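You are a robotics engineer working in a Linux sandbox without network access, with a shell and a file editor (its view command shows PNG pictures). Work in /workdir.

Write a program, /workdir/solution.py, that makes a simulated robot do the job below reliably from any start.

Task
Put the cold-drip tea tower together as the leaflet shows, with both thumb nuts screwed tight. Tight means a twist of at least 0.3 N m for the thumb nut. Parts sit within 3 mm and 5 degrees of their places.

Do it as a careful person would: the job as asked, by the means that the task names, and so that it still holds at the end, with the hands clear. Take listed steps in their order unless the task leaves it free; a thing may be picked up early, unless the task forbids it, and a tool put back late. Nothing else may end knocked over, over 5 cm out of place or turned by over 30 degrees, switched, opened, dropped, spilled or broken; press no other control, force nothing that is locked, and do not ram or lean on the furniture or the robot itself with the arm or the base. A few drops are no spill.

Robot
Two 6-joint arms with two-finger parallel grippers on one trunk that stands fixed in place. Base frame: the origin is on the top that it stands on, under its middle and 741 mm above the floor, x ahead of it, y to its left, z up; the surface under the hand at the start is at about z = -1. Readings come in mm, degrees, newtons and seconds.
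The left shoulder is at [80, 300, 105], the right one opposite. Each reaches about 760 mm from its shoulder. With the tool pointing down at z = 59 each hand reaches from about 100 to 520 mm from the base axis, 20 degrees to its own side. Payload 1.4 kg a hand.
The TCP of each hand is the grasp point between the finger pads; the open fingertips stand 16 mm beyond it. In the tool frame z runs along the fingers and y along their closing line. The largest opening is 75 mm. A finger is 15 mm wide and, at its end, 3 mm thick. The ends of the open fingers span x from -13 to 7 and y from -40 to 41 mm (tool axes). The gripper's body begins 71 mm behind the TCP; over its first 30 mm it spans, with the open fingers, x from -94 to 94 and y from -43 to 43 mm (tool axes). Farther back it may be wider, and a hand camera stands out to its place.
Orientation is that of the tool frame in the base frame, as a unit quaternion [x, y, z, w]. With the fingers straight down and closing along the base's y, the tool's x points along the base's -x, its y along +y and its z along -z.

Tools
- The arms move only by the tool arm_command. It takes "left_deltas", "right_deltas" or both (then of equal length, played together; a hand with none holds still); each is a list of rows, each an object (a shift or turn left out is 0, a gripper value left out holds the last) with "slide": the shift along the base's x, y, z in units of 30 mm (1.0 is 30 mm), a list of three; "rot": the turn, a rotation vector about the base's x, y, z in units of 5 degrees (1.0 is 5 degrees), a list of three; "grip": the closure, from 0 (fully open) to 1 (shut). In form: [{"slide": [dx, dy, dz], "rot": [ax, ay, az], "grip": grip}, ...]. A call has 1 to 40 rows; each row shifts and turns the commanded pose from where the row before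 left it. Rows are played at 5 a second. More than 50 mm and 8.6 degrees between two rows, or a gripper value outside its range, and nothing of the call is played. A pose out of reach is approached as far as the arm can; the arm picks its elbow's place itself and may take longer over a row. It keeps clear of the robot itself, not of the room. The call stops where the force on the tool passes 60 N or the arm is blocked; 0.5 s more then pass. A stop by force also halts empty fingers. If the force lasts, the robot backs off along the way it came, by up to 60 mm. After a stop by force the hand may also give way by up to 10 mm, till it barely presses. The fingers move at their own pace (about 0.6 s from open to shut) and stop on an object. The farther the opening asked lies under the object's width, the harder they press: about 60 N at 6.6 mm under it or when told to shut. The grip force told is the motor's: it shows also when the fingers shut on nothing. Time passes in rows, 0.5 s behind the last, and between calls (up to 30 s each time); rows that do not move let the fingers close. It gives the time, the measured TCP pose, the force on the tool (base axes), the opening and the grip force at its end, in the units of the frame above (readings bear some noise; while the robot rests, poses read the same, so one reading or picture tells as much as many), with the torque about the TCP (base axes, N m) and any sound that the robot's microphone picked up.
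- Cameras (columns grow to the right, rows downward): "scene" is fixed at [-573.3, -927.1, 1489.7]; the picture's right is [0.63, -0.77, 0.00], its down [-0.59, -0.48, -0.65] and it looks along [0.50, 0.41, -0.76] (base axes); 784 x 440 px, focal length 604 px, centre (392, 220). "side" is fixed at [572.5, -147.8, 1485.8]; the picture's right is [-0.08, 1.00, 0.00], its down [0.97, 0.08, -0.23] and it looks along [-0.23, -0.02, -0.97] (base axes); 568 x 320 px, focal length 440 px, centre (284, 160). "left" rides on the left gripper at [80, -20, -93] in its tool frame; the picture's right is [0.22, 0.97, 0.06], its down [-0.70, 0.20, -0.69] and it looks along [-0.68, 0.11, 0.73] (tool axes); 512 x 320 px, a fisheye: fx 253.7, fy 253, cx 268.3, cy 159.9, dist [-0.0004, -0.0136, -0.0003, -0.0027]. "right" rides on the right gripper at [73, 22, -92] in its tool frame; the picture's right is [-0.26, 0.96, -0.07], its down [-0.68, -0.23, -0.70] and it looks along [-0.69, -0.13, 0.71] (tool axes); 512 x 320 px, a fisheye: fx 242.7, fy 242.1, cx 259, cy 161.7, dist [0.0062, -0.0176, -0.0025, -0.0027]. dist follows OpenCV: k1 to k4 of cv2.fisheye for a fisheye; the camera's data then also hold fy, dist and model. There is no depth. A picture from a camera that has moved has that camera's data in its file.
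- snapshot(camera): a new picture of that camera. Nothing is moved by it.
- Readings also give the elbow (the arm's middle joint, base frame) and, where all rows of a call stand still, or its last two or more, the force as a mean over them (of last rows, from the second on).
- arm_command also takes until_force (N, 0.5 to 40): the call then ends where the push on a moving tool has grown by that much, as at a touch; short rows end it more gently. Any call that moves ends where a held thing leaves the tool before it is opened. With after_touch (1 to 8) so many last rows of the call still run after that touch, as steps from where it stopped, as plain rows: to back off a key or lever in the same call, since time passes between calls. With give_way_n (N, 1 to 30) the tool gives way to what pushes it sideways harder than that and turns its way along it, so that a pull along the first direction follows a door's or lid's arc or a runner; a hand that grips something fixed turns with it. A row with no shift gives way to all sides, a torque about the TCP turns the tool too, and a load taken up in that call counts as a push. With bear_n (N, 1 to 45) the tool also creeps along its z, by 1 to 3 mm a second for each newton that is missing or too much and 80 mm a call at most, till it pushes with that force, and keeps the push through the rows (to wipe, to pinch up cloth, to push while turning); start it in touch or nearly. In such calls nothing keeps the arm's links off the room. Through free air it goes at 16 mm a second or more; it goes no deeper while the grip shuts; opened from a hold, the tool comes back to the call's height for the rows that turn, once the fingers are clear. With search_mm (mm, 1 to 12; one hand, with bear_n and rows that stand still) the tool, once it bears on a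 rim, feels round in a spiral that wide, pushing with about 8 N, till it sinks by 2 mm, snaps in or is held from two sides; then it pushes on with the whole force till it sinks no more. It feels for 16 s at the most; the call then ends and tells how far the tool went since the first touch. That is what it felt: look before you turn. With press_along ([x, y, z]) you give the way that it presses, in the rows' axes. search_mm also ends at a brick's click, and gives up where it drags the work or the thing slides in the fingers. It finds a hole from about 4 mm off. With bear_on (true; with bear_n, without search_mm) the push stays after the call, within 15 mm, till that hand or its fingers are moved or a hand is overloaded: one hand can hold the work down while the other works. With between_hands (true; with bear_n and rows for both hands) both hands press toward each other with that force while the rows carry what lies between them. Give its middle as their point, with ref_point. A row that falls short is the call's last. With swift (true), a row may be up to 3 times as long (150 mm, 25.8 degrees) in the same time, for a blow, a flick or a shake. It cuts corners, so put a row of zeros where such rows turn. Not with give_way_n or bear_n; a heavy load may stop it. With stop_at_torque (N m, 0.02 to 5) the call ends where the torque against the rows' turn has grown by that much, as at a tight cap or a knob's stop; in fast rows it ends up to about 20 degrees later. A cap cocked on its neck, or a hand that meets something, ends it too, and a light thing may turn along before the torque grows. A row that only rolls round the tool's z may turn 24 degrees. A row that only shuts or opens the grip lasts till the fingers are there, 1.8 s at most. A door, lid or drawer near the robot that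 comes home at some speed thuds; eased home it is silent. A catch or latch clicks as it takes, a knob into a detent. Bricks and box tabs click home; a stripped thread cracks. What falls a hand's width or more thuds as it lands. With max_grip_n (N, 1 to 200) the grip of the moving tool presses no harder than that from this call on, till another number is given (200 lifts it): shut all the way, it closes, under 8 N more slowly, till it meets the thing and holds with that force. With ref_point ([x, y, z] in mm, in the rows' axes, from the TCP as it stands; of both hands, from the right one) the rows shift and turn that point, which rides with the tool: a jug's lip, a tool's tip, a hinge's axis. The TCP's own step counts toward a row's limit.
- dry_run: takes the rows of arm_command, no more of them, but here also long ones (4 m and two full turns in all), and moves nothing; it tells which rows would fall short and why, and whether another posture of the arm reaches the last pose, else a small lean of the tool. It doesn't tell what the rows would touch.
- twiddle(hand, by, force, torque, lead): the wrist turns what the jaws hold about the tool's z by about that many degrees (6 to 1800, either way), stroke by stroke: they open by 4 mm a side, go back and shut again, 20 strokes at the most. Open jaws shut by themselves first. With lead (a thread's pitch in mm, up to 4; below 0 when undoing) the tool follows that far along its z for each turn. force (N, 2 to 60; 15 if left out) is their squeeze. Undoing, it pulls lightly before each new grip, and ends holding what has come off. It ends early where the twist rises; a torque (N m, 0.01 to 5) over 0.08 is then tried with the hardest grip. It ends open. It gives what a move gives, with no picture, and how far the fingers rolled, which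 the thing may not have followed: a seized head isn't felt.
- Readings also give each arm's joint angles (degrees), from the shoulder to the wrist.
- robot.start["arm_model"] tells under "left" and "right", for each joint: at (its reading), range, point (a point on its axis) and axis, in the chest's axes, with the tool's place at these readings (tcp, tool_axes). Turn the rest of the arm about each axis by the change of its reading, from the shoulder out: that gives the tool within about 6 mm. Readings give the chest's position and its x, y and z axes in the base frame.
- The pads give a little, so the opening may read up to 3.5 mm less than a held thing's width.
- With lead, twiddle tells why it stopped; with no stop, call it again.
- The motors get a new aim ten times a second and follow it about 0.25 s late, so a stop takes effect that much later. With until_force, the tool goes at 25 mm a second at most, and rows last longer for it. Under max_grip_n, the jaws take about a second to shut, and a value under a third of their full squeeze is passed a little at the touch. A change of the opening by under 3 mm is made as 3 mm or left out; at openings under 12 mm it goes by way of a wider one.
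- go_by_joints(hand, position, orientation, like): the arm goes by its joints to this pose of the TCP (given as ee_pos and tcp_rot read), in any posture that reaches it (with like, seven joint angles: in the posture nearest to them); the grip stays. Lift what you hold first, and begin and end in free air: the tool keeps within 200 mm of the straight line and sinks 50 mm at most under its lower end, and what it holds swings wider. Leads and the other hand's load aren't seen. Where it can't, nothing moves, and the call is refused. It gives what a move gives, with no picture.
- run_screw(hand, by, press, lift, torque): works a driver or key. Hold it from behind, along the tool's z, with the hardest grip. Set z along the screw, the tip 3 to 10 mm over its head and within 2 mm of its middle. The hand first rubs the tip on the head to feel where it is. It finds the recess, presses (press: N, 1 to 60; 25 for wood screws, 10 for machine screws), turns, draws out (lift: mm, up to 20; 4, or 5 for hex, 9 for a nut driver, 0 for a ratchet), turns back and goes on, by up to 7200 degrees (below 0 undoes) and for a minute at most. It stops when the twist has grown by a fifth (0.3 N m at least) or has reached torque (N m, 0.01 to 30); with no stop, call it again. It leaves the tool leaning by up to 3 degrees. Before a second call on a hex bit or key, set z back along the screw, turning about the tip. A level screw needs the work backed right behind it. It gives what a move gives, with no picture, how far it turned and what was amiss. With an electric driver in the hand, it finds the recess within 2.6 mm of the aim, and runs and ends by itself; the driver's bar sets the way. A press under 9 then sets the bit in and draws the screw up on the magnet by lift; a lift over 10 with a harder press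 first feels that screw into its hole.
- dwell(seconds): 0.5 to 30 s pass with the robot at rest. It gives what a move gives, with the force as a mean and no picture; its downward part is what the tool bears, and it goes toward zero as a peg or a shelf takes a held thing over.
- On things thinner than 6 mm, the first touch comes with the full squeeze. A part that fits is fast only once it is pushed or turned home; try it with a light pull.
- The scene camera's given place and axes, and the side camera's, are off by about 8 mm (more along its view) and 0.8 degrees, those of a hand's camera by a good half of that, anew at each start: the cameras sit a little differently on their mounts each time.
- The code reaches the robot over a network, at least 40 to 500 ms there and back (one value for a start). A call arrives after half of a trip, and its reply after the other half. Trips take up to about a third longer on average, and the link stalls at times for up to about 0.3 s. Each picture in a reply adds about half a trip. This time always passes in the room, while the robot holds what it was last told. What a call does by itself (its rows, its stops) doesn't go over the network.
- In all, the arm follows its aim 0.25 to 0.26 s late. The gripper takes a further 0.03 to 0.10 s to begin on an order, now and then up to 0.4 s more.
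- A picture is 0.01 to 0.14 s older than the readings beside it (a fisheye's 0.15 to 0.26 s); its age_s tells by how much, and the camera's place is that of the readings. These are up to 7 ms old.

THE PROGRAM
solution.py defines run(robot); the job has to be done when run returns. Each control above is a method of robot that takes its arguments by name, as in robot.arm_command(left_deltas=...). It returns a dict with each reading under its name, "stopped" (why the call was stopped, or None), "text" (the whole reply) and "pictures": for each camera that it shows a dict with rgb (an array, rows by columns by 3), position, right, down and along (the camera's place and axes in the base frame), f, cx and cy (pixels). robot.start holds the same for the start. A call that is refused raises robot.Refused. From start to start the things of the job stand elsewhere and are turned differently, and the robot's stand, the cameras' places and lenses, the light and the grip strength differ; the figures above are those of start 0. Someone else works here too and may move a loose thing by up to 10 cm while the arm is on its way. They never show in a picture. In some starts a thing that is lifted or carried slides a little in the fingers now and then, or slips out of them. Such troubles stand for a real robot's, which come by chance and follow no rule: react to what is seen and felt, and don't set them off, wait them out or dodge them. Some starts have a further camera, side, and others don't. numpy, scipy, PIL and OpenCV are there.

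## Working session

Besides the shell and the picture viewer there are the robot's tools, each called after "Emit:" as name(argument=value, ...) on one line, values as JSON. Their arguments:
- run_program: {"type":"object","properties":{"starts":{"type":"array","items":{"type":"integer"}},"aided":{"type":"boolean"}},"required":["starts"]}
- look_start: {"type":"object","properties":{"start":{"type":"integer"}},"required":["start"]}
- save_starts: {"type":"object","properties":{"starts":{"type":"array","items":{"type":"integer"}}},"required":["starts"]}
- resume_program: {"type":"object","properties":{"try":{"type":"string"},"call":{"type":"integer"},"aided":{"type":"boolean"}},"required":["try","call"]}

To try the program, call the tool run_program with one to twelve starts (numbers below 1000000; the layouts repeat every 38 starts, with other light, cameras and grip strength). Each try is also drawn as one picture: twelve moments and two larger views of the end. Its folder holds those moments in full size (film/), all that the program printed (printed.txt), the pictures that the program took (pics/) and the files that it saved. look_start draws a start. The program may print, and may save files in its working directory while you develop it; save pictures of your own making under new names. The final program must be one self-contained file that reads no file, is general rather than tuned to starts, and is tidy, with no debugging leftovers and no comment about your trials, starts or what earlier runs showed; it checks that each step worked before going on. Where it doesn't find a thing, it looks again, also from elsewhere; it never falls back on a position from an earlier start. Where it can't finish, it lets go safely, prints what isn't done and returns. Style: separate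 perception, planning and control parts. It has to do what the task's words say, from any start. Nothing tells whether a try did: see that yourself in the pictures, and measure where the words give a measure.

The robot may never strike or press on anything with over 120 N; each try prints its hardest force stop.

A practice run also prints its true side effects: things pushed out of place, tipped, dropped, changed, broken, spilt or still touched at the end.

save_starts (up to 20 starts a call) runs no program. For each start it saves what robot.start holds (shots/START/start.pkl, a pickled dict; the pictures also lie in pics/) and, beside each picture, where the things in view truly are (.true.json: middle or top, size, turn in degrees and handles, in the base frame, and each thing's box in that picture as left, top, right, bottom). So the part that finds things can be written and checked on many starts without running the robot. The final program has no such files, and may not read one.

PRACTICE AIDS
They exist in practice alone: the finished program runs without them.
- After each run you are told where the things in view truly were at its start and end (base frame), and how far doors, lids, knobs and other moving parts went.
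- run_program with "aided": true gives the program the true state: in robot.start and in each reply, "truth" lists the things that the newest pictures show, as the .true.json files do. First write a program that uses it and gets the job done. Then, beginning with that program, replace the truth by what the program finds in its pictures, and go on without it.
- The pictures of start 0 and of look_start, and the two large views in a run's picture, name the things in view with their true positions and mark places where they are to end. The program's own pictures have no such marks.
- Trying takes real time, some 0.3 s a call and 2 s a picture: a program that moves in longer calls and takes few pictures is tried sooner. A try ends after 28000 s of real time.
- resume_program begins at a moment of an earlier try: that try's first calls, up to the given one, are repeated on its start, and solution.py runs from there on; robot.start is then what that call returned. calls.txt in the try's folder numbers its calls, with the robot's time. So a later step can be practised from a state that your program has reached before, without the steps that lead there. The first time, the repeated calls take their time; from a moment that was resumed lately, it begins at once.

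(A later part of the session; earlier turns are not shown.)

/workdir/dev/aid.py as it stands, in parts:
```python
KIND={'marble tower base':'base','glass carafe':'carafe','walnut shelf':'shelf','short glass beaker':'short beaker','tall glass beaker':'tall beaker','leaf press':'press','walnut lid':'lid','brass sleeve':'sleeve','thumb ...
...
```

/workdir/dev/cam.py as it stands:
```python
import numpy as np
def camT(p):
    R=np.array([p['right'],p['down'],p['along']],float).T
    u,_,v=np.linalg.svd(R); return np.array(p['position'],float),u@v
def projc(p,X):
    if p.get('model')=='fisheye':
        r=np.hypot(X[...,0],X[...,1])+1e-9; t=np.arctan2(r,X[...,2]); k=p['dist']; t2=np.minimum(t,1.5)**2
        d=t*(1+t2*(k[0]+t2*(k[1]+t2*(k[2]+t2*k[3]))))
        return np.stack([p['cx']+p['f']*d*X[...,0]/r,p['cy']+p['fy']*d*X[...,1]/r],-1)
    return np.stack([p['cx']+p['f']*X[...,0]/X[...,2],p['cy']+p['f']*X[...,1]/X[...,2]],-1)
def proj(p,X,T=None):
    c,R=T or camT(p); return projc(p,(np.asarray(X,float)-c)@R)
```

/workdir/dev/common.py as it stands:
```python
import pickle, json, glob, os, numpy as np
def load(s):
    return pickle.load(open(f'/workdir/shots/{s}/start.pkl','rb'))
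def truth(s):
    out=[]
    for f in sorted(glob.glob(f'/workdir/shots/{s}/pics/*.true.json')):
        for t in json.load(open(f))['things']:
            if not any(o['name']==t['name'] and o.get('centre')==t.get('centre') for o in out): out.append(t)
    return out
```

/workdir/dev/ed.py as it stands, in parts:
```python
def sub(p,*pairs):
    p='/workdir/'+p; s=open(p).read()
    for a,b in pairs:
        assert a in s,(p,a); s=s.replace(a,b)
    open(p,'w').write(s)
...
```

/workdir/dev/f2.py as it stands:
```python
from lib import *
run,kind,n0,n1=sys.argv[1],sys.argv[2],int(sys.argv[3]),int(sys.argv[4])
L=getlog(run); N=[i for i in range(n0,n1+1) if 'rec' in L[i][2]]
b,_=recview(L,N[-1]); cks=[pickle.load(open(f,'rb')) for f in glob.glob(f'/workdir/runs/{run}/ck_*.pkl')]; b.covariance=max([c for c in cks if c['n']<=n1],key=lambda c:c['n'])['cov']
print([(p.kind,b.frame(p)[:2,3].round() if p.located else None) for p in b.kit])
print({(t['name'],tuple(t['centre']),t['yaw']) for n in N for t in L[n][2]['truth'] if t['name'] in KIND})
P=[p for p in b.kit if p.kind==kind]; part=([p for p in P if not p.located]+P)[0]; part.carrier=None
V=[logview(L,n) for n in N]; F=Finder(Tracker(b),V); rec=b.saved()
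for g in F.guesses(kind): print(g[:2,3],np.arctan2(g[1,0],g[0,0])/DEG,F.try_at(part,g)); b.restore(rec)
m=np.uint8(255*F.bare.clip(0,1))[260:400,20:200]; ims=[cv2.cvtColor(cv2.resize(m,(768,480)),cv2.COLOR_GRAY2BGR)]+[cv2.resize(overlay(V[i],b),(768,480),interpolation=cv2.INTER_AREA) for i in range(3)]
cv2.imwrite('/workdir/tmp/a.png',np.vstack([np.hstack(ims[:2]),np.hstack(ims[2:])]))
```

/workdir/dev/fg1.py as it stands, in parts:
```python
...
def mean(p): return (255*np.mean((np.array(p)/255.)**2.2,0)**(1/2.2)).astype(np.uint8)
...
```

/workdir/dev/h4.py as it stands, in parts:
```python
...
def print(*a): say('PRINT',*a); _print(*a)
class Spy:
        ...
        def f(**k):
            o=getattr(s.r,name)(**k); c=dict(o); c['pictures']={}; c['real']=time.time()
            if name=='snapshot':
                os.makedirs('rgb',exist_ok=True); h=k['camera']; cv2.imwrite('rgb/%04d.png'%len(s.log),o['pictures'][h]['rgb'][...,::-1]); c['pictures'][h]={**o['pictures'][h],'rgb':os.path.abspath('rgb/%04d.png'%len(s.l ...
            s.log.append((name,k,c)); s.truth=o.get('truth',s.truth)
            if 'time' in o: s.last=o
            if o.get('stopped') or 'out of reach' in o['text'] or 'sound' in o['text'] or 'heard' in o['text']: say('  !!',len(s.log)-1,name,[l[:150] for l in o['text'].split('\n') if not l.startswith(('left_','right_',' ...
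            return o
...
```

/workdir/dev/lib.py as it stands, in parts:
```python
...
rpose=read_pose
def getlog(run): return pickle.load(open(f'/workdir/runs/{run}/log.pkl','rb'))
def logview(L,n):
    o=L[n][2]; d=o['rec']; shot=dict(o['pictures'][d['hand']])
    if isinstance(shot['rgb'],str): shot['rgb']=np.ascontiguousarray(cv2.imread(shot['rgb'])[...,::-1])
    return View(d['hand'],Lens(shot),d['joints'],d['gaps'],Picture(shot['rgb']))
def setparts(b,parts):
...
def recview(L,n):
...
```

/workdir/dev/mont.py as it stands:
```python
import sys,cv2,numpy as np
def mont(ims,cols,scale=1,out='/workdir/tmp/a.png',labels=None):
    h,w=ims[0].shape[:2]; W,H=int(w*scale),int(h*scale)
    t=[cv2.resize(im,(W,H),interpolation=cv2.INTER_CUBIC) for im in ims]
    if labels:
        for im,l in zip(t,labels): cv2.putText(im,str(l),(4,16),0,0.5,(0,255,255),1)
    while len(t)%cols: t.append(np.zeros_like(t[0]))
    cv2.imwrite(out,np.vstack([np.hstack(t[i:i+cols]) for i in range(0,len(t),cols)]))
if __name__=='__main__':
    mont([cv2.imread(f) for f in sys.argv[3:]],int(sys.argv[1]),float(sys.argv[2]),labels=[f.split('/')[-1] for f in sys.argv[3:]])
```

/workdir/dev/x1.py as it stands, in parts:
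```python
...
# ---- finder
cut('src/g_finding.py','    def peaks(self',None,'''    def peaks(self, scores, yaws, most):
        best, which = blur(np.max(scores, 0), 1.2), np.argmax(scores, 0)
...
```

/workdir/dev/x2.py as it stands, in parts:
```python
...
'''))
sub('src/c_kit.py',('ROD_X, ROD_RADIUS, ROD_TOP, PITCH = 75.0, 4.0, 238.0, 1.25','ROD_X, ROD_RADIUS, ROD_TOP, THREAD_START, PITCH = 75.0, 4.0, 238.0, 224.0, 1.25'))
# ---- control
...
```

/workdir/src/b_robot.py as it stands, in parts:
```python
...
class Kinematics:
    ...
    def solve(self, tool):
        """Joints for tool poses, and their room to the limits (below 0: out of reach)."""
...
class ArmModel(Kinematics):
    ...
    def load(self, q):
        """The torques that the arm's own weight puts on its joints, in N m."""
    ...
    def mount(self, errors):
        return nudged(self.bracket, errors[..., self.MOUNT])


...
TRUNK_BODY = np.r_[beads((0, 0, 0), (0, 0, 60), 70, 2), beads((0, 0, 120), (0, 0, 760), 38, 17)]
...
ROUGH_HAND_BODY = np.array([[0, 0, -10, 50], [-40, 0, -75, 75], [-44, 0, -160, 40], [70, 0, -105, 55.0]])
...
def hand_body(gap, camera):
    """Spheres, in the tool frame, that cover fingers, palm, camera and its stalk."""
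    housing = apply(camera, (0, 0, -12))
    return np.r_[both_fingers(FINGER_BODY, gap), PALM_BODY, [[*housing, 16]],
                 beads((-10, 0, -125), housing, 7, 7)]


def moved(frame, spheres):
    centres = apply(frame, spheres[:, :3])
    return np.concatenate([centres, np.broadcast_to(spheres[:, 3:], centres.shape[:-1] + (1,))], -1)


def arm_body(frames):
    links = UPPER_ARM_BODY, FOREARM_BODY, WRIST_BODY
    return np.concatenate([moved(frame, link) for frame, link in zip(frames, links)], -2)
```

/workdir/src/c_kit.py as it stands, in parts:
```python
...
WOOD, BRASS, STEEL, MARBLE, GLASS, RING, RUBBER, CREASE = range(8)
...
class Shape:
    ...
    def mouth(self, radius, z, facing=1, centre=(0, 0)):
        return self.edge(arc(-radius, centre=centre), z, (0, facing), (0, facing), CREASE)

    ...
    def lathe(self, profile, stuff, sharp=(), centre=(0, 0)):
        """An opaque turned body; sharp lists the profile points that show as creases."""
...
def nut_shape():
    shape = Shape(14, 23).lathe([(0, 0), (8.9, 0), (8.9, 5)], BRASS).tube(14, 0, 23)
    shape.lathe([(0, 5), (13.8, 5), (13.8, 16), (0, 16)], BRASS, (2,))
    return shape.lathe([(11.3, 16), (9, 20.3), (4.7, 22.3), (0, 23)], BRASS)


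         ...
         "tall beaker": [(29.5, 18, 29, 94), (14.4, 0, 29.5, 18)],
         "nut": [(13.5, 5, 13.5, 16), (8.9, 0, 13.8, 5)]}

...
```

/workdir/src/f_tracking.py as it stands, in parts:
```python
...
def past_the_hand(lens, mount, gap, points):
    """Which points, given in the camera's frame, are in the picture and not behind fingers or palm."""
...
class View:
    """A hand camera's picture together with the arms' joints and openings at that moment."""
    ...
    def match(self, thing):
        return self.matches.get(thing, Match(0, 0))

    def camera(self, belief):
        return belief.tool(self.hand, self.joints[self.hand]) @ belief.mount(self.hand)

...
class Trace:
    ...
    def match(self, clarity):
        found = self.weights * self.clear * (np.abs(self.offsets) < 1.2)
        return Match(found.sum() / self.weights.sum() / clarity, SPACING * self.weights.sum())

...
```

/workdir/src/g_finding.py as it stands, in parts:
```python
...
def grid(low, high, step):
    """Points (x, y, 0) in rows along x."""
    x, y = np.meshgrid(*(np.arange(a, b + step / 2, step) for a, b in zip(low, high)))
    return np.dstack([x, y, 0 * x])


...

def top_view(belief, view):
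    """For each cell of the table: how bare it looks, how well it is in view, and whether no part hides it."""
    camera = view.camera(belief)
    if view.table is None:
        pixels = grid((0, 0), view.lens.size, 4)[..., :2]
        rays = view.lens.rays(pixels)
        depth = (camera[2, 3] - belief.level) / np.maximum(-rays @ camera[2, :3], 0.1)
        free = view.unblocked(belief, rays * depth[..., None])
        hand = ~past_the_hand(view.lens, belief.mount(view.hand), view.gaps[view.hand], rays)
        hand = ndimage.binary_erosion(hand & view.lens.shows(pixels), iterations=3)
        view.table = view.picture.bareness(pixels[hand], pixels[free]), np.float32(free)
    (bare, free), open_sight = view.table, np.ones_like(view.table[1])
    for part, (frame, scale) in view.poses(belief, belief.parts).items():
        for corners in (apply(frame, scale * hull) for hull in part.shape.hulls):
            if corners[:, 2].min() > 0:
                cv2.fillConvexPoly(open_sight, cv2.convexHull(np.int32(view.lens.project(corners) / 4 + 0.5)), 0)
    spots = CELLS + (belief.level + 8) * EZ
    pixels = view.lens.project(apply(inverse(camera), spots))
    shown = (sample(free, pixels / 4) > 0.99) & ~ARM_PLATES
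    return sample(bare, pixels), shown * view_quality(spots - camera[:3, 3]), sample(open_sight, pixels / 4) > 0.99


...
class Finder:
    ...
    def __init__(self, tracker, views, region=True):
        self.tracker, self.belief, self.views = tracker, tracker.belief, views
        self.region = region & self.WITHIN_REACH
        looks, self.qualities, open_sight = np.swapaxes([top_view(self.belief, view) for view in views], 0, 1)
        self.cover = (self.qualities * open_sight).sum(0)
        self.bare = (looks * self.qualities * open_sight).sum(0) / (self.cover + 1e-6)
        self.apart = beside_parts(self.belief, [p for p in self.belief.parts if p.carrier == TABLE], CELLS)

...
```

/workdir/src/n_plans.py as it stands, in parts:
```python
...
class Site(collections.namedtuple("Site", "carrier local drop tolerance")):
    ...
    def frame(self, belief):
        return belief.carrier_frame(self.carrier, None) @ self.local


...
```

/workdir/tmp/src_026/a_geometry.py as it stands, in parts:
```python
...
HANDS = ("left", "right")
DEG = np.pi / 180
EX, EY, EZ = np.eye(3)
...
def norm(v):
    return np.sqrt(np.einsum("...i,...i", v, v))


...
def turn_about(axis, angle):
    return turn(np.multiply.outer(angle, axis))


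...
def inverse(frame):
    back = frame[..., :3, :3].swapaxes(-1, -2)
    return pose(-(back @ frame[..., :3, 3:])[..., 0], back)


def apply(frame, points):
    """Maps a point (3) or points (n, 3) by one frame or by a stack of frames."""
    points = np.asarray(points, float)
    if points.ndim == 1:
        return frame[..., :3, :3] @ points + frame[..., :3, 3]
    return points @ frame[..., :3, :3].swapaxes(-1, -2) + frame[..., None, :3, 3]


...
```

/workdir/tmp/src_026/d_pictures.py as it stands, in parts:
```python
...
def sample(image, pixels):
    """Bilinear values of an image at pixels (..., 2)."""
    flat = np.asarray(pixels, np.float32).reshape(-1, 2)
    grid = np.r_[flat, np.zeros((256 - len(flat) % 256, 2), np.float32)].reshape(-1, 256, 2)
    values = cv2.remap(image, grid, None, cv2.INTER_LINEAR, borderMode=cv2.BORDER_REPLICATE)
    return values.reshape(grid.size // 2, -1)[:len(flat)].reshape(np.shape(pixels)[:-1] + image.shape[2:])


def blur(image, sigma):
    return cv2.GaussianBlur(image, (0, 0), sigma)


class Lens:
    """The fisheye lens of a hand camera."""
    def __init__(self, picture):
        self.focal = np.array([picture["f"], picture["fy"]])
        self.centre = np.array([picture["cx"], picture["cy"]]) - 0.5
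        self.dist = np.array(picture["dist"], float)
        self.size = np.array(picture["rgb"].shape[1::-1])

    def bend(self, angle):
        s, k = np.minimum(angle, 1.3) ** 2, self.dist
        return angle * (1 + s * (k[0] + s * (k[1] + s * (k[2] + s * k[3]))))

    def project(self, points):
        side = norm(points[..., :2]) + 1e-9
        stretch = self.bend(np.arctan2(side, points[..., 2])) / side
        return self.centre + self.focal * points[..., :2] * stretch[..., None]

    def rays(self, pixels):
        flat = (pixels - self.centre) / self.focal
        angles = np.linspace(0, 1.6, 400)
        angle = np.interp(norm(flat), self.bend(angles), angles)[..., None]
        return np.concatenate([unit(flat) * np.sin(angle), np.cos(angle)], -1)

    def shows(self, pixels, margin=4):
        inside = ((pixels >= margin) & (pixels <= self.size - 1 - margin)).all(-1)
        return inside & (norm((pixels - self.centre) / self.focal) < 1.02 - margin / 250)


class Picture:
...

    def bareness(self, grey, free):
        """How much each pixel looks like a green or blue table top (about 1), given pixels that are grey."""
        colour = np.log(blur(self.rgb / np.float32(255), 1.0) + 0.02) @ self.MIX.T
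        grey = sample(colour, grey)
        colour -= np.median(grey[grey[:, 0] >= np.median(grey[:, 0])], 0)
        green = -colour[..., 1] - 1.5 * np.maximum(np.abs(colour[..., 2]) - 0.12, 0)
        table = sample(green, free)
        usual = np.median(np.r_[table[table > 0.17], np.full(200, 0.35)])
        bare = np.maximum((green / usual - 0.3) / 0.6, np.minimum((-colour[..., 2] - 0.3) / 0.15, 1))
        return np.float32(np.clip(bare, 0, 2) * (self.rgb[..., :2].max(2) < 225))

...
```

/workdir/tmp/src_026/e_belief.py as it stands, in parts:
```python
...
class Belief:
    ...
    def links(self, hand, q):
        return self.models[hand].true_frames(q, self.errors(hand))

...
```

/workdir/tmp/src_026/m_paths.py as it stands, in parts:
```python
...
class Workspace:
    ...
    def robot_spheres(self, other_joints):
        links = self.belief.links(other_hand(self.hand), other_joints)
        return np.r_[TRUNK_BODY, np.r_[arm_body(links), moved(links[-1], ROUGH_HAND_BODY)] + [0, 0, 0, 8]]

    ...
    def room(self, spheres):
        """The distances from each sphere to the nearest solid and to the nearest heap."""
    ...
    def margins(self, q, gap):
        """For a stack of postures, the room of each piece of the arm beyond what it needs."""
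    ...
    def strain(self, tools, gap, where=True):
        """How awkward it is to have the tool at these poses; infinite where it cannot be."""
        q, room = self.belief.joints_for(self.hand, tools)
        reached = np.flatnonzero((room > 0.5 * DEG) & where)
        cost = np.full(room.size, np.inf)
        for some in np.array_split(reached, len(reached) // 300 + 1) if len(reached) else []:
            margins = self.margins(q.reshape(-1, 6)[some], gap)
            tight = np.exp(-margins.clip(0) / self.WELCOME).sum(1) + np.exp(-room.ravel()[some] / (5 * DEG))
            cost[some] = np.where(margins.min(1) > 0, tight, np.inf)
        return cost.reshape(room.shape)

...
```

```bash
cd /workdir/dev && grep -h "other arm\|would meet" ../runs/0[12]*/notes.txt | cut -c1-260 | head; grep -l "would meet" ../runs/0*/notes.txt; sed -n '135,189p' ../src/b_robot.py; cat > t10.py <<'E'
from lib import *
L=getlog(sys.argv[1]); n0=int(sys.argv[2])
b,v=recview(L,max(i for i in range(n0) if 'rec' in L[i][2]))
for n in range(n0,int(sys.argv[3])):
    name,k,o=L[n]
    if name!='arm_command': continue
    S={}
    for h in HANDS:
        q=b.models[h].solve(rpose(o,h))[0]; l=b.links(h,q); S[h]=np.r_[arm_body(l),moved(l[-1],hand_body(o[h+'_finger_gap'],b.mount(h)))]
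    D=norm(S['left'][:,None,:3]-S['right'][None,:,:3])-S['left'][:,None,3]-S['right'][None,:,3]; i,j=np.unravel_index(D.argmin(),D.shape)
    print(n,[x for x in k if 'deltas' in x],'%.1f'%D.min(),i,j,S['left'][i],S['right'][j],len(arm_body(l)),'meet' in o['text'])
E
python t10.py 027_start5 385 400
```

```text
PROBE -120 -190 room -3 right hand would fall short: row 4, 5, 6, 7 (row 4: the arm would meet the robot's body; short by 47.0 mm and 14.0 degrees; another posture of the arm reaches the last pose)
PROBE -80 -190 room 4 right hand would fall short: row 4, 5, 6, 7 (row 4: the arm would meet the robot's body; short by 29.0 mm and 9.0 degrees; another posture of the arm reaches the last pose)
PROBE -50 -190 room 11 right hand would fall short: row 4, 5, 6, 7 (row 4: the arm would meet the robot's body; short by 13.0 mm and 4.0 degrees; no clear posture reaches the last pose from here; it does with the tool turned by [11.0, -11.0, 0.0] degrees about
PROBE -20 -190 room 20 right hand would fall short: row 5, 6, 7 (row 5: the arm would meet the robot's body; short by 70.0 mm and 22.0 degrees; no clear posture reaches the last pose from here; it does with the tool turned by [-2.0, -15.0, 0.0] degrees about t
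PROBE 10 -190 room 27 right hand would fall short: row 5, 6, 7 (row 5: the arm would meet the robot's body; short by 33.0 mm and 10.0 degrees; no clear posture reaches the last pose from here; it does with the tool turned by [12.0, -27.0, 0.0] degrees about th
PROBE 40 -190 room 25 right hand would fall short: row 7 (row 7: the arm would meet the robot's body; short by 72.0 mm and 0.0 degrees; no clear posture reaches the last pose from here)
PROBE 70 -190 room 24 right hand would fall short: row 7 (row 7: the arm would meet the robot's body; short by 73.0 mm and 0.0 degrees; no clear posture reaches the last pose from here; it does with the tool turned by [-30.0, 3.0, 0.0] degrees about the base a
PROBE 100 -190 room 26 right hand would fall short: row 7 (row 7: the arm would meet the robot's body; short by 65.0 mm and 0.0 degrees; no clear posture reaches the last pose from here; it does with the tool turned by [-27.0, -13.0, 0.0] degrees about the bas
PROBE 140 -190 room 29 right hand would fall short: row 7 (row 7: the arm would meet the robot's body; short by 50.0 mm and 0.0 degrees; no clear posture reaches the last pose from here; it does with the tool turned by [-15.0, -2.0, 0.0] degrees about the base
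PROBE -120 -160 room 4 right hand would fall short: row 4, 5, 6, 7 (row 4: the arm would meet the robot's body; short by 31.0 mm and 9.0 degrees; another posture of the arm reaches the last pose)
../runs/024_start0/notes.txt
../runs/025_start0/notes.txt
../runs/027_start5/notes.txt

def camera_pose(picture):
    axes = np.array([picture["right"], picture["down"], picture["along"]], float).T
    return pose(picture["position"], Rotation.from_matrix(axes).as_matrix())


def beads(start, end, radius, count):
    """Spheres (x, y, z, r) along a line."""
    return np.c_[np.linspace(start, end, count), np.broadcast_to(radius, count)]


TRUNK_BODY = np.r_[beads((0, 0, 0), (0, 0, 60), 70, 2), beads((0, 0, 120), (0, 0, 760), 38, 17)]
UPPER_ARM_BODY = beads((0, 0, 10), (0, 0, 264), [52, 42, 36, 36, 36, 42, 52], 7)
FOREARM_BODY = beads((20, 0, 50), (245, 0, 60), [48, 36, 33, 33, 33, 33, 36, 44], 8)
WRIST_BODY = np.array([[30, 0, -30, 36], [60, 0, -74, 42.0]])
PALM_BODY = np.concatenate([beads((-44, 0, -172), (-44, 0, -105), 35, 4), [[-82, 0, -98, 20]]]
                           + [beads((-5, y, -77), (-83, y, -77), 15, 5) for y in (-33, -11, 11, 33)])
FINGER_BODY = np.concatenate(
    [beads((6 - r, r, z), (far, r, z), r, 3) for z, r, far in
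     ((15, 1.5, -3), (10, 2, -7), (4, 2.5, -12), (-4, 3.2, -19), (-13, 4.2, -26), (-24, 6.5, -34), (-37, 9.5, -44))]
    + [beads((-2, y, -55), (-87, y, -57), 9, 6) for y in (9, 20)] + [[[-62, 13, -48, 10]]])
ROUGH_HAND_BODY = np.array([[0, 0, -10, 50], [-40, 0, -75, 75], [-44, 0, -160, 40], [70, 0, -105, 55.0]])
FINGER_OUTLINE = np.array([[-57.6, 2.7, -43], [-25.2, 0.4, -7], [-5.7, -0.4, 13.6], [3.8, 0.1, 16.4],
                           [6, 2.6, 16.7], [6.3, 7.6, -12.3], [6.1, 25, -53.5], [1.4, 27.1, -61.7]])
PAD = np.array([-2.0, 0.0, 6.0])


def foot_distance(points):
    """How far points are from the blocks on which the arms stand."""
    side = corner_distance(np.abs(points[..., 0] - 60) - 44, np.abs(np.abs(points[..., 1]) - 300) - 110)
    return corner_distance(side, points[..., 2] - 62)


def both_fingers(rows, gap):
    """Points or spheres of one finger, repeated for the two fingers at an opening."""
    one, other = rows.copy(), rows.copy()
    one[:, 1], other[:, 1] = rows[:, 1] + gap / 2, -rows[:, 1] - gap / 2
    return np.r_[one, other]


def hand_body(gap, camera):
    """Spheres, in the tool frame, that cover fingers, palm, camera and its stalk."""
    housing = apply(camera, (0, 0, -12))
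    return np.r_[both_fingers(FINGER_BODY, gap), PALM_BODY, [[*housing, 16]],
                 beads((-10, 0, -125), housing, 7, 7)]


def moved(frame, spheres):
    centres = apply(frame, spheres[:, :3])
    return np.concatenate([centres, np.broadcast_to(spheres[:, 3:], centres.shape[:-1] + (1,))], -1)


def arm_body(frames):
    links = UPPER_ARM_BODY, FOREARM_BODY, WRIST_BODY
    return np.concatenate([moved(frame, link) for frame, link in zip(frames, links)], -2)
385 ['left_deltas'] 112.1 82 6 [ 150.94 -159.07  382.51    9.  ] [   3.15 -243.15  349.96   52.  ] 17 False
387 ['left_deltas'] 112.1 82 6 [ 150.94 -159.07  382.51    9.  ] [   3.15 -243.15  349.96   52.  ] 17 False
388 ['left_deltas'] 31.9 16 7 [ 103.   -190.35  428.1    42.  ] [  -9.25 -228.98  400.41   48.  ] 17 False
390 ['left_deltas'] 31.5 16 7 [ 102.61 -189.84  425.13   42.  ] [  -9.92 -228.15  399.97   48.  ] 17 True
392 ['left_deltas'] 31.5 16 7 [ 102.61 -189.84  425.13   42.  ] [  -9.92 -228.15  399.97   48.  ] 17 True
393 ['left_deltas'] 31.5 16 7 [ 102.61 -189.84  425.13   42.  ] [  -9.92 -228.15  399.97   48.  ] 17 True
394 ['left_deltas'] 31.5 16 7 [ 102.61 -189.84  425.13   42.  ] [  -9.92 -228.15  399.97   48.  ] 17 True
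395 ['left_deltas'] 31.5 16 7 [ 102.61 -189.84  425.13   42.  ] [  -9.92 -228.15  399.97   48.  ] 17 True
396 ['left_deltas'] 31.1 16 7 [ 102.28 -190.15  425.     42.  ] [  -9.92 -228.15  399.97   48.  ] 17 False
397 ['left_deltas'] 31.1 16 7 [ 102.25 -189.98  424.95   42.  ] [  -9.92 -228.15  399.97   48.  ] 17 False
398 ['left_deltas'] 31.0 16 7 [ 102.08 -190.22  425.59   42.  ] [  -9.86 -228.24  400.01   48.  ] 17 False
```

```bash
cd /workdir/dev && cat > t11.py <<'E'
from lib import *
for run in sys.argv[1:]:
    L=getlog(run); cks=sorted([(pickle.load(open(f,'rb'))['n'],f.split('_')[-1][:-4]) for f in glob.glob(f'/workdir/runs/{run}/ck_*.pkl')])+[(len(L),'end')]
    print(run)
    for (a,t),(e,_) in list(zip(cks,cks[1:]))[4:]:
      for a,e in ([(a,(a+e)//2),((a+e)//2,e)] if e-a>100 else [(a,e)]):
        D=collections.defaultdict(list)
        for n in range(a,e):
            if L[n][0]!='snapshot': continue
            T=L[n][2].get('truth',[]); B=[x for x in T if 'base' in x['name']]
            if not B: continue
            D['yaw'].append([B[0]['yaw'],B[0].get('tilt',0)])
            for x in T:
                d=np.array(x['centre'])-B[0]['centre']; k=KIND.get(x['name'])
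                if k in('press','short beaker','carafe','shelf') and norm(d[:2])<10 and x['centre'][2]<190: D[k].append((turn_about(EZ,-B[0]['yaw']*DEG)@d)[:2])
        print(' ',t,' '.join('%s%s'%(k[:5],np.mean(v,0).round(1)) for k,v in sorted(D.items())))
E
python t11.py 027_start9 027_start5 027_start7 027_start11 027_start12 027_start13
```

```text
027_start9
  4 caraf[-0.6 -1.3] press[0.2 2.2] shelf[0.9 0.4] short[-0.4  0.9] yaw[-112.    0.]
  5 caraf[-0.6 -1.3] press[0.2 2.2] shelf[0.9 0.4] short[-0.4  0.9] yaw[-112.    0.]
  6 caraf[-0.6 -1.3] press[0.2 2.2] shelf[0.9 0.4] short[-0.4  0.9] yaw[-112.    0.]
  7 caraf[-0.3 -1.2] press[-0.   2.4] shelf[0.6 0.6] short[-0.2  1.2] yaw[-112.    0.]
  7 caraf[-0.3 -1.2] press[-0.5  2. ] shelf[-0.1  1. ] short[-0.1  1. ] yaw[-112.7    0. ]
  8 caraf[-0.5 -1.2] press[-0.2  2.4] shelf[0.2 1. ] short[-0.2  1.2] yaw[-118.    0.]
  8 caraf[-0.5 -1.2] press[-0.6  2.1] shelf[0.1 0.3] short[-0.3  1. ] yaw[-118.3    0. ]
  9 caraf[-0.8 -0.5] press[-0.8  3.1] shelf[0.3 1.4] short[0.3 1.4] yaw[-123.    0.]
  10 caraf[-0.8 -0.5] press[-0.8  3.1] shelf[0.3 1.4] short[0.3 1.4] yaw[-123.    0.]
027_start5
  4 caraf[-0.5 -1.3] press[-0.9 -0.4] shelf[-0.4  0.9] short[0. 0.] yaw[-113.    0.]
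  5 caraf[-0.5 -1.3] press[-0.9 -0.4] shelf[-0.4  0.9] short[0. 0.] yaw[-113.    0.]
  6 caraf[-0.5 -1.3] press[-0.9 -0.4] shelf[-0.4  0.9] short[0. 0.] yaw[-113.    0.]
  7 caraf[-0.6 -0.9] press[-1.6 -0.4] shelf[-0.8  0.3] short[-0.2  0.2] yaw[-113.    0.]
  7 caraf[-0.7 -0.2] press[-2.   0.3] shelf[-0.8  0.3] short[-0.7  0.6] yaw[-115.    0.]
  8 caraf[-0.2  0.2] press[-1.7  1.2] shelf[-0.5  0.7] short[-0.5  0.9] yaw[-119.1    0. ]
  8 caraf[-0.3  0.5] press[-1.3  1.5] shelf[-0.4  0.7] short[-0.4  1.4] yaw[-119.4    0. ]
  9 caraf[-0.5  0.9] press[-1.   1.7] shelf[-0.5  0.9] short[0.4 1.4] yaw[-120.    0.]
  10 caraf[-0.5  0.9] press[-1.   1.7] shelf[-0.5  0.9] short[0.4 1.4] yaw[-120.    0.]
027_start7
  4 caraf[0. 0.] press[1.3 0.6] shelf[0. 0.] short[0. 0.] yaw[22.  0.]
  5 caraf[0. 0.] press[1.3 0.6] shelf[0. 0.] short[0. 0.] yaw[22.  0.]
  6 caraf[-0.9  0.4] press[0.4 0.9] shelf[-0.9  0.4] short[-0.9  0.4] yaw[22.  0.]
  7 caraf[-0.3  0.3] press[1.1 0.9] shelf[-0.3  0. ] short[-0.2  0.3] yaw[22.  0.]
  7 caraf[-0.8  0.4] press[1.3 0.7] shelf[-0.2 -0.5] short[0.  0.1] yaw[21.7  0. ]
  8 caraf[-0.6  1.1] press[1.4 1.3] shelf[-0.1 -0. ] short[0.3 0.8] yaw[18.4  0. ]
  8 caraf[-0.8  0.7] press[1.1 0.3] shelf[-0.4 -0.2] short[0.2 0.6] yaw[17.7  0. ]
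  9 caraf[-1.   0.3] press[1.2 0.7] shelf[-1.   0.3] short[0.3 1. ] yaw[16.  0.]
  10 caraf[-1.   0.3] press[1.2 0.7] shelf[-1.   0.3] short[0.3 1. ] yaw[16.  0.]
027_start11
  4 caraf[-0.7 -0.8] press[0.9 1.3] shelf[-0.   0.2] short[-0.   0.2] yaw[-95.3   0. ]
  5 caraf[0. 0.] press[0.8 2.1] shelf[-0.1  1. ] short[-0.1  1. ] yaw[-95.   0.]
  6 caraf[0. 0.] press[0.8 2.1] shelf[-0.1  1. ] short[-0.1  1. ] yaw[-95.   0.]
  7 caraf[ 0.1 -0.6] press[0.9 1.1] shelf[0.6 0.8] short[0.8 0.8] yaw[-95.   0.]
  7 caraf[ 0.1 -0.5] press[1.2 0.8] shelf[0.3 0.5] short[0.4 0.5] yaw[-96.2   0. ]
  8 caraf[ 0.1 -0.8] press[1.3 0.5] shelf[0.7 0.3] short[0.8 0.2] yaw[-100.2    0. ]
  8 caraf[-0.1 -0.3] press[1.1 1. ] shelf[0.2 0.8] short[0.4 0.6] yaw[-100.4    0. ]
  9 caraf[ 0.3 -1. ] press[1.9 0.6] shelf[1.  0.3] short[1.  0.3] yaw[-106.    0.]
  10 caraf[ 0.3 -1. ] press[1.9 0.6] shelf[1.  0.3] short[1.  0.3] yaw[-106.    0.]
027_start12
  4 caraf[-0.7 -0.6] press[0.4 2.5] shelf[0.1 1.1] short[0.4 1.3] yaw[-127.7    0. ]
  5 caraf[-0.8 -0.6] press[-0.4  2.2] shelf[-0.6  0.8] short[0.2 1.4] yaw[-127.    0.]
  6 caraf[-0.8 -0.6] press[-0.4  2.2] shelf[-0.6  0.8] short[0.2 1.4] yaw[-127.    0.]
  7 caraf[-0.8 -0.6] press[0.2 2.4] shelf[0. 1.] short[0.5 1.5] yaw[-127.2    0. ]
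  7 caraf[-0.8 -0.6] press[-0.2  1.9] shelf[-0.5  0.7] short[0.3 1.3] yaw[-127.1    0. ]
  8 caraf[-0.8 -0.6] press[0.1 1.4] shelf[-0.6  0.7] short[0.1 1.3] yaw[-129.    0.]
  8 caraf[-0.8 -0.6] press[0.2 1.5] shelf[-0.2  0.5] short[-0.   1.2] yaw[-129.    0.]
  9 caraf[-0.8 -0.6] press[0.1 1.4] shelf[0.8 0.6] short[0.1 1.4] yaw[-129.    0.]
  10 caraf[-0.8 -0.6] press[0.1 1.4] shelf[0.8 0.6] short[0.1 1.4] yaw[-129.    0.]
027_start13
  4 caraf[0.9 1.1] press[-1.1  0.9] shelf[0. 0.] short[0. 0.] yaw[172.   0.]
  5 caraf[0.9 1.1] press[-1.1  0.9] shelf[0. 0.] short[0. 0.] yaw[172.   0.]
  6 caraf[0.9 1.1] press[-1.1  0.9] shelf[0. 0.] short[0. 0.] yaw[172.   0.]
  7 caraf[0.6 0.4] press[-1.1  0.9] shelf[0. 0.] short[-0.4 -0.7] yaw[172.   0.]
  7 caraf[1.  0.1] press[-0.1  1. ] shelf[1.  0.1] short[ 0.1 -0.9] yaw[172.   0.]
  8 caraf[1.  0.1] press[-0.1  0.8] shelf[1.  0.1] short[ 0.  -0.3] yaw[172.   0.]
  8 caraf[1.  0.2] press[-0.   0.1] shelf[0.1 0. ] short[ 0.2 -0.9] yaw[171.   0.]
  9 caraf[1.  0.2] press[0. 0.] shelf[0. 0.] short[ 0.2 -1. ] yaw[171.   0.]
  10 caraf[1.  0.2] press[0. 0.] shelf[0. 0.] short[ 0.2 -1. ] yaw[171.   0.]
```

```bash
cd /workdir/dev && for s in 9 12 11 7; do awk '/STEP leaf press/{f=1} /STEP first sl/{f=0} f' ../runs/027_start$s/notes.txt | grep -v CHECK | sed 's/  */ /g' | cut -c1-150 | tail -5; echo; done
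```

```text
 look 143 l t378 gap12.2 [ 0.6 1.3 -2.6] | press 100%/347 [ 0.9 -0.4 216.9] lean 0.1 err[ 2.5 1.4 -0.0] | base 105% err[ 3.0 0.6 -0.3]
 look 147 l t384 gap12.2 [ 1.4 -3.1 3.4] | press 101%/344 [ -0.4 0.5 185.8] lean 0.1 err[ 3.2 1.6 -0.3] | base 101% err[ 2.9 0.6 -0.3]
 look 149 l t387 gap12.2 [ 0.5 -3.3 3.7] | press 109%/347 [ 0.2 -0.7 174.5] lean 0.0 err[ 2.6 0.8 -0.4] | base 111% err[ 3.0 0.8 -0.4]
 look 151 l t392 gap12.2 [ 1.6 -2.2 3.0] | press 94%/344 [ 0.3 -1.9 134.0] lean 0.4 err[ 2.4 1.6 -0.7] | base 95% err[ 2.8 0.9 -0.4]
 look 154 l t398 gap27.0 [-1.6 2.8 -4.8] | press 114%/80 [ 0.1 -0.4 134.7] lean 0.5 err[1.6 1.7 1.0] | base 102% err[ 3.0 0.7 -0.4]

 look 150 l t352 gap11.8 [ 2.0 -3.2 2.9] | press 108%/418 [ -0.0 -0.7 217.9] lean 0.2 err[0.3 0.9 0.2] | base 78% err[0.6 0.2 0.2]
 look 153 l t357 gap11.8 [ 2.9 -1.0 2.9] | press 106%/418 [ -0.2 0.6 184.6] lean 0.1 err[0.0 0.6 0.4] | base 98% err[0.6 0.2 0.2]
 look 155 l t360 gap11.8 [ 3.0 -1.4 2.4] | press 105%/418 [ -0.8 0.5 174.6] lean 0.3 err[ 0.0 0.9 -0.2] | base 97% err[0.7 0.2 0.2]
 look 157 l t364 gap11.8 [ 2.1 -2.0 5.9] | press 95%/415 [ -0.3 -1.7 134.1] lean 0.6 err[0.7 0.0 0.1] tilt1 | base 94% err[ 0.8 -0.0 0.2]
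 look 160 l t370 gap27.7 [-3.5 1.6 -3.6] | press 110%/130 [ -0.4 -0.5 134.8] lean 0.6 err[-0.8 1.4 0.8] | base 93% err[0.8 0.2 0.2]

 look 137 l t333 gap11.5 [ 1.3 -1.9 3.0] | press 117%/417 [ -1.6 -2.1 217.9] lean 0.3 err[-0.2 -0.6 -1.8] | base 96% err[ 0.1 -0.0 -1.5]
 look 140 l t337 gap11.5 [-2.3 0.2 -3.5] | press 111%/420 [ -0.6 0.4 185.5] lean 0.2 err[ 0.8 -0.5 -0.9] | base 106% err[ 0.2 -0.0 -1.5]
 look 142 l t340 gap11.5 [ 0.3 -2.1 2.3] | press 92%/420 [ 1.0 -1.0 174.4] lean 0.7 err[ 0.5 0.3 -1.2] | base 104% err[-0.0 0.3 -1.5]
 look 144 l t345 gap11.5 [ 2.0 -0.1 4.0] | press 97%/422 [ -0.7 -1.5 133.8] lean 0.2 err[ 0.4 0.1 -2.0] | base 95% err[ 0.2 -0.1 -1.5]
 look 147 l t350 gap27.5 [-0.7 0.9 -4.1] | press 111%/113 [ -0.4 -0.3 134.4] lean 0.5 err[-0.5 -0.0 -0.4] | base 110% err[ 0.1 -0.5 -1.5]

 look 216 r t531 gap11.5 [ 0.6 0.4 -2.8] | press 101%/383 [ 1.3 -1.4 216.8] lean 0.5 err[ 0.0 0.7 -0.1] tilt1 | base 61% err[ 0.7 0.4 -0.0]
 look 220 r t537 gap11.5 [-2.1 -1.1 -3.3] | press 101%/383 [ -0.5 -0.4 185.6] lean 0.1 err[ 0.3 -0.1 -0.9] | base 83% err[ 0.6 0.4 -0.0]
 look 222 r t541 gap11.5 [2.6 3.0 3.8] | press 99%/362 [ 0.3 -0.5 175.1] lean 0.1 err[ 0.2 -0.2 0.1] | base 93% err[ 0.8 0.2 -0.0]
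 look 224 r t546 gap11.5 [1.9 2.7 5.7] | press 92%/383 [ 1.8 0.9 133.8] lean 0.4 err[ 0.7 0.3 -0.3] tilt1 | base 77% err[ 0.5 0.0 -0.0]
 look 227 r t552 gap27.5 [-3.4 -2.3 -5.5] | press 76%/350 [ 0.1 0.3 135.0] lean 1.0 err[-0.6 0.2 0.8] | base 71% err[0.7 0.4 0.0]
```

```bash
cd /workdir && cp -r src tmp/src_027 && cd dev && python - <<'E'
from ed import *
sub('src/c_kit.py',('''         "nut": [(13.5, 5, 13.5, 16), (8.9, 0, 13.8, 5)]}''','''         "nut": [(13.5, 5, 13.5, 16), (8.9, 0, 13.8, 5), (13.8, 16, 7.5, 23), (7.5, 23, 0, 23)]}'''),
('''    shape.lathe([(0, 5), (13.8, 5), (13.8, 16), (0, 16)], BRASS, (2,))
''','''    shape.lathe([(0, 5), (13.8, 5), (13.8, 16), (0, 16)], BRASS, (2,)).mouth(4.2, 0, -1)
'''))
sub('src/d_pictures.py',('''        self.size = np.array(picture["rgb"].shape[1::-1])
''','''        self.size = np.array(picture["rgb"].shape[1::-1])
        self.hand_tints = set()

    @property
    def grey(self):
        """The camera's colour cast, as the grey hand shows it in the best light."""
        return np.median(sorted(self.hand_tints)[-3:], 0)
'''),
('''    def bareness(self, grey, free):
        """How much each pixel looks like a green or blue table top (about 1), given pixels that are grey."""
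        colour = np.log(blur(self.rgb / np.float32(255), 1.0) + 0.02) @ self.MIX.T
        grey = sample(colour, grey)
        colour -= np.median(grey[grey[:, 0] >= np.median(grey[:, 0])], 0)
''','''    def tints(self):
        return np.log(blur(self.rgb / np.float32(255), 1.0) + 0.02) @ self.MIX.T

    def bareness(self, grey, free):
        """How much each pixel looks like a green or blue table top (about 1)."""
        colour = self.tints() - grey
'''))
sub('src/g_finding.py',('''def top_view(belief, view):''','''def hand_tint(belief, view):
    """The colour of the brighter half of the hand in a picture."""
    pixels = grid((0, 0), view.lens.size, 4)[..., :2]
    hand = ~past_the_hand(view.lens, belief.mount(view.hand), view.gaps[view.hand], view.lens.rays(pixels))
    tints = sample(view.picture.tints(), pixels[ndimage.binary_erosion(hand & view.lens.shows(pixels), iterations=3)])
    return tuple(np.median(tints[tints[:, 0] >= np.median(tints[:, 0])], 0))


def top_view(belief, view):'''),
('''        hand = ~past_the_hand(view.lens, belief.mount(view.hand), view.gaps[view.hand], rays)
        hand = ndimage.binary_erosion(hand & view.lens.shows(pixels), iterations=3)
        view.table = view.picture.bareness(pixels[hand], pixels[free]), np.float32(free)
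''','''        view.table = view.picture.bareness(view.lens.grey, pixels[free]), np.float32(free)
'''),
('''        self.region = region & self.WITHIN_REACH
''','''        self.region = region & self.WITHIN_REACH
        for view in views:
            if view.table is None:
                view.lens.hand_tints.add(hand_tint(self.belief, view))
'''))
sub('src/m_paths.py',('''        return np.r_[TRUNK_BODY, np.r_[arm_body(links), moved(links[-1], ROUGH_HAND_BODY)] + [0, 0, 0, 8]]''',
'''        return np.r_[TRUNK_BODY, arm_body(links) + [0, 0, 0, 26], moved(links[-1], ROUGH_HAND_BODY) + [0, 0, 0, 8]]'''),
('''            margins = self.margins(q.reshape(-1, 6)[some], gap)
            tight = np.exp(-margins.clip(0) / self.WELCOME).sum(1) + np.exp(-room.ravel()[some] / (5 * DEG))
            cost[some] = np.where(margins.min(1) > 0, tight, np.inf)
''','''            margins = self.margins(q.reshape(-1, 6)[some], gap)
            tight = np.exp(-np.c_[margins.clip(0) / self.WELCOME, room.ravel()[some] / (5 * DEG)])
            cost[some] = np.where(margins.min(1) > 0, tight.sum(1) + 3 * tight.max(1) ** 6, np.inf)
'''))
sub('dev/lib.py',("return View(d['hand'],Lens(shot),","return View(d['hand'],LENS.setdefault((id(L),d['hand']),Lens(shot)),"),("def logview","LENS={}\ndef logview"))
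E
python f2.py 027_start14 shelf 106 110 | tail -3; python f1.py 027_start17 nut 520 525;  python f1.py 027_start18 nut 492 496; python f1.py 027_start21 nut 431 435
```

```text
[('base', array([358., 173.])), ('shelf', array([205., 481.])), ('shelf', None), ('board', array([148., 658.])), ('sleeve', array([112., 633.])), ('sleeve', array([171., 659.])), ('lid', array([ 367., -197.])), ('tall beaker', array([360.,  48.])), ('short beaker', array([211., 307.])), ('press', array([37., 97.])), ('carafe', array([357., 174.])), ('nut', array([334., 341.])), ('nut', array([354., 299.]))]
{('brass sleeve', (169.0, 658.0, 44.0), -160.0), ('thumb nut', (353.0, 299.0, 5.0), 79.0), ('short glass beaker', (210.0, 306.0, 26.0), -145.0), ('brass sleeve', (111.0, 631.0, 44.0), 84.0), ('walnut shelf', (406.0, 493.0, 0.0), -101.0), ('walnut shelf', (203.0, 479.0, 0.0), -15.0), ('marble tower base', (357.0, 173.0, 111.0), -157.0), ('glass carafe', (357.0, 174.0, 53.0), 138.0), ('tall glass beaker', (360.0, 47.0, 40.0), -7.0), ('thumb nut', (334.0, 340.0, 5.0), -88.0), ('walnut lid', (368.0, -199.0, 9.0), -9.0), ('leaf press', (37.0, 96.0, 26.0), 101.0), ('peg board', (146.0, 656.0, 8.0), -65.0)}
[520, 522, 525] [461.0, 88.0, 6.0] 132
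guesses [array([464.,  88.]), array([548., 172.]), array([608., 116.]), array([640.,  68.])]
time 43 n 197
  0.70 [461.78  88.45   7.22] [-0.25  0.64  0.72]
  0.69 [461.73  88.46   7.22] [-0.24  0.64  0.73]
  0.68 [461.87  86.76   5.49] [ 0.05 -0.73 -0.68]
  0.68 [461.58  88.41   7.32] [-0.07  0.71  0.7 ]
  0.63 [461.84  87.3    4.69] [-0.02  0.05 -1.  ]
  0.63 [462.51  86.84   5.12] [ 0.21 -0.67 -0.71]
[492, 494, 496] [442.0, 209.0, 3.0] 0
guesses [array([444., 208.]), array([292., 212.]), array([392., 272.]), array([264., 276.])]
time 41 n 197
  0.97 [444.82 206.86  -0.12] [-0.45  0.37  0.81]
  0.95 [444.18 207.47   1.23] [-0.5   0.4   0.77]
  0.92 [443.62 207.77   2.22] [-0.36  0.57  0.74]
  0.88 [443.29 208.04   3.21] [-0.  0.  1.]
  0.86 [443.53 207.46   1.88] [-0.66  0.08  0.75]
  0.83 [443.21 208.02   2.62] [-0.19  0.64  0.74]
[431, 433, 435] [560.0, 198.0, 9.0] 90
guesses [array([564., 200.]), array([608.,  12.])]
time 24 n 99
  0.88 [561.66 199.07   7.03] [-0.67  0.25  0.7 ]
  0.86 [560.53 200.22   8.16] [-0.67  0.28  0.69]
  0.84 [561.33 199.85   7.61] [-0.67 -0.06  0.74]
  0.80 [561.02 199.72   8.16] [-0.64 -0.26  0.73]
  0.78 [558.66 200.45   9.41] [-0.31  0.62  0.72]
  0.73 [560.62 198.96   8.62] [-0.43 -0.58  0.69]
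```

```bash
cd /workdir/dev && cat > t12.py <<'E'
from lib import *
rows=[]
for run,N in (('027_start17',(520,522,525,528,531,533,553,556)),('027_start18',(492,494,496,500,503,505,510,512)),('027_start21',(431,433,435,438,441,443,450,452))):
    L=getlog(run); ims=[]
    for n in N:
        b,v=recview(L,max(n,N[3])); p=max([p for p in b.parts if p.kind=='nut'],key=lambda p:v.match(p).length); c=apply(b.frame(p,v.joints),p.shape.middle); b,v=recview(L,n)
        u=v.lens.project(apply(inverse(v.camera(b)),c)); print(n,'%.0f'%norm(v.camera(b)[:3,3]-c),end='; ')
        ims.append(cv2.resize(cv2.getRectSubPix(v.picture.rgb[...,::-1].copy(),(72,72),tuple(map(float,u))),(216,216),interpolation=cv2.INTER_CUBIC))
    rows.append(np.hstack(ims))
cv2.imwrite('/workdir/tmp/a.png',np.vstack(rows))
E
python t12.py
```

```text
520 285; 522 349; 525 296; 528 203; 531 213; 533 196; 553 209; 556 154; 492 357; 494 444; 496 277; 500 216; 503 165; 505 141; 510 141; 512 432; 431 359; 433 308; 435 305; 438 219; 441 175; 443 150; 450 149; 452 149; 
```

View /workdir/tmp/a.png

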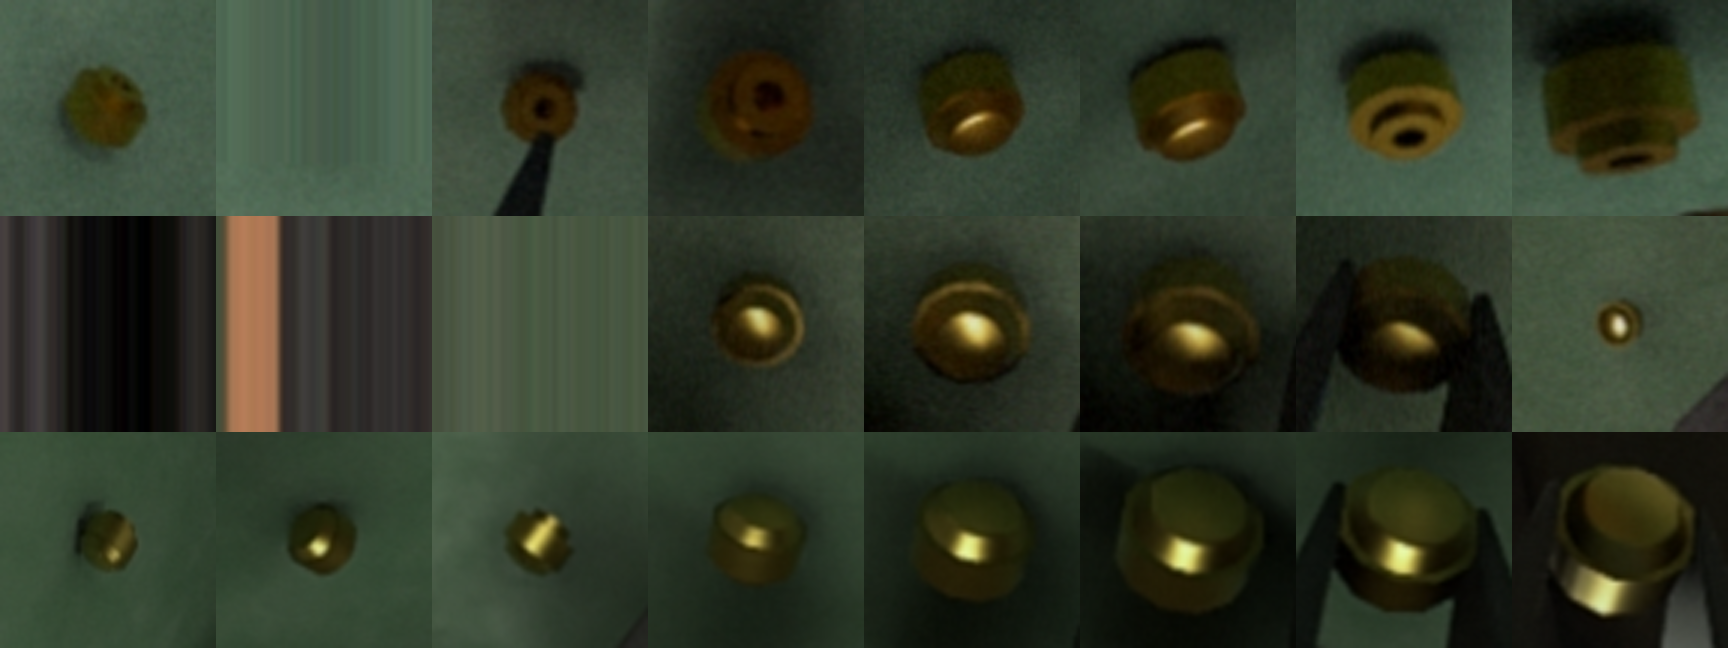

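```bash
cd /workdir && grep -h "turn_with_feeling True" runs/02[67]*/notes.txt | cut -c1-120; grep -n "pick\|PRINT\|STEP\|DROP" runs/027_start15/notes.txt | head -14| cut -c1-120
```

```text
   turn_with_feeling True h0.4 gap26.0 35 45 37 64 63 | 220
   turn_with_feeling True h0.4 gap25.5 28 35 24 6 0 33 43 46 89 | 80 221
   turn_with_feeling True h0.5 gap25.9 30 28 30 65 44 34 38 13 59 68 80 | 286
   turn_with_feeling True h0.7 gap25.7 23 28 30 34 24 55 51 70 | 126 287
   turn_with_feeling True h-0.3 gap25.8 31 20 22 56 44 25 40 68 63 | 280
   turn_with_feeling True h-0.3 gap25.5 28 31 28 43 39 40 47 64 | 352 280
   turn_with_feeling True h-0.1 gap26.2 34 39 37 65 54 | 168
   turn_with_feeling True h0.3 gap26.2 18 49 57 61 | 93 168
   turn_with_feeling True h0.3 gap27.2 27 25 46 55 52 | 287
   turn_with_feeling True h0.4 gap25.5 44 30 42 54 68 | 266 287
   turn_with_feeling True h0.2 gap24.0 12 23 16 8 -5 15 42 33 41 64 36 63 | 19
   turn_with_feeling True h0.2 gap24.0 19 17 12 -1 -6 22 28 62 52 74 | 19 5
   turn_with_feeling True h-0.1 gap26.9 19 37 50 21 60 44 93 | 191
   turn_with_feeling True h0.2 gap26.5 21 34 13 0 18 23 32 79 56 | 190 161
   turn_with_feeling True h0.3 gap24.0 35 43 25 41 59 72 | 273
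   turn_with_feeling True h0.0 gap23.5 -9 17 31 39 30 33 73 48 | 277 274
   turn_with_feeling True h0.4 gap23.8 15 24 40 30 33 77 59 | 194
   turn_with_feeling True h-0.0 gap23.8 22 5 26 37 17 51 50 80 | 100 194
   turn_with_feeling True h-0.3 gap26.9 34 35 35 50 88 | 83
   turn_with_feeling True h0.2 gap27.5 49 68 57 | 83 290
   turn_with_feeling True h0.3 gap24.0 32 27 5 39 24 45 52 53 88 | 260
   turn_with_feeling True h0.2 gap24.2 26 32 11 11 23 37 43 75 | 260 18
   turn_with_feeling True h0.0 gap24.0 19 24 34 46 34 41 24 15 -9 4 61 59 86 | 129
   turn_with_feeling True h0.0 gap24.2 21 16 6 -5 24 54 50 40 84 | 129 83
   turn_with_feeling True h-0.1 gap24.3 16 6 20 30 27 26 60 50 49 | 226
   turn_with_feeling True h0.0 gap25.5 20 27 24 31 43 52 49 26 34 17 15 0 33 38 67 78 | 227 278
18:STEP carafe t114 cpu36
22:DROPPED [([449.0, 18.0, 19.0], 91)]
23:PRINT carafe: the carafe is not where it was
27:PRINT carafe: the carafe cannot be brought within reach
31:pick left tilt 25 cost 1.8 
42:STEP lower shelf t316 cpu96
46:DROPPED [([230.0, 258.0, -3.0], 0), ([342.0, 251.0, -3.0], 0)]
47:PRINT lower shelf: the shelf is not where it was
51:pick left tilt 30 cost 2.1 
74:STEP short beaker t442 cpu112
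79:PRINT short beaker: the press is not where it was
86:DROPPED [([319.0, -341.0, 16.0], 90)]
87:PRINT short beaker: the short beaker is not where it was
91:pick right tilt 45 cost 4.5 to table
```

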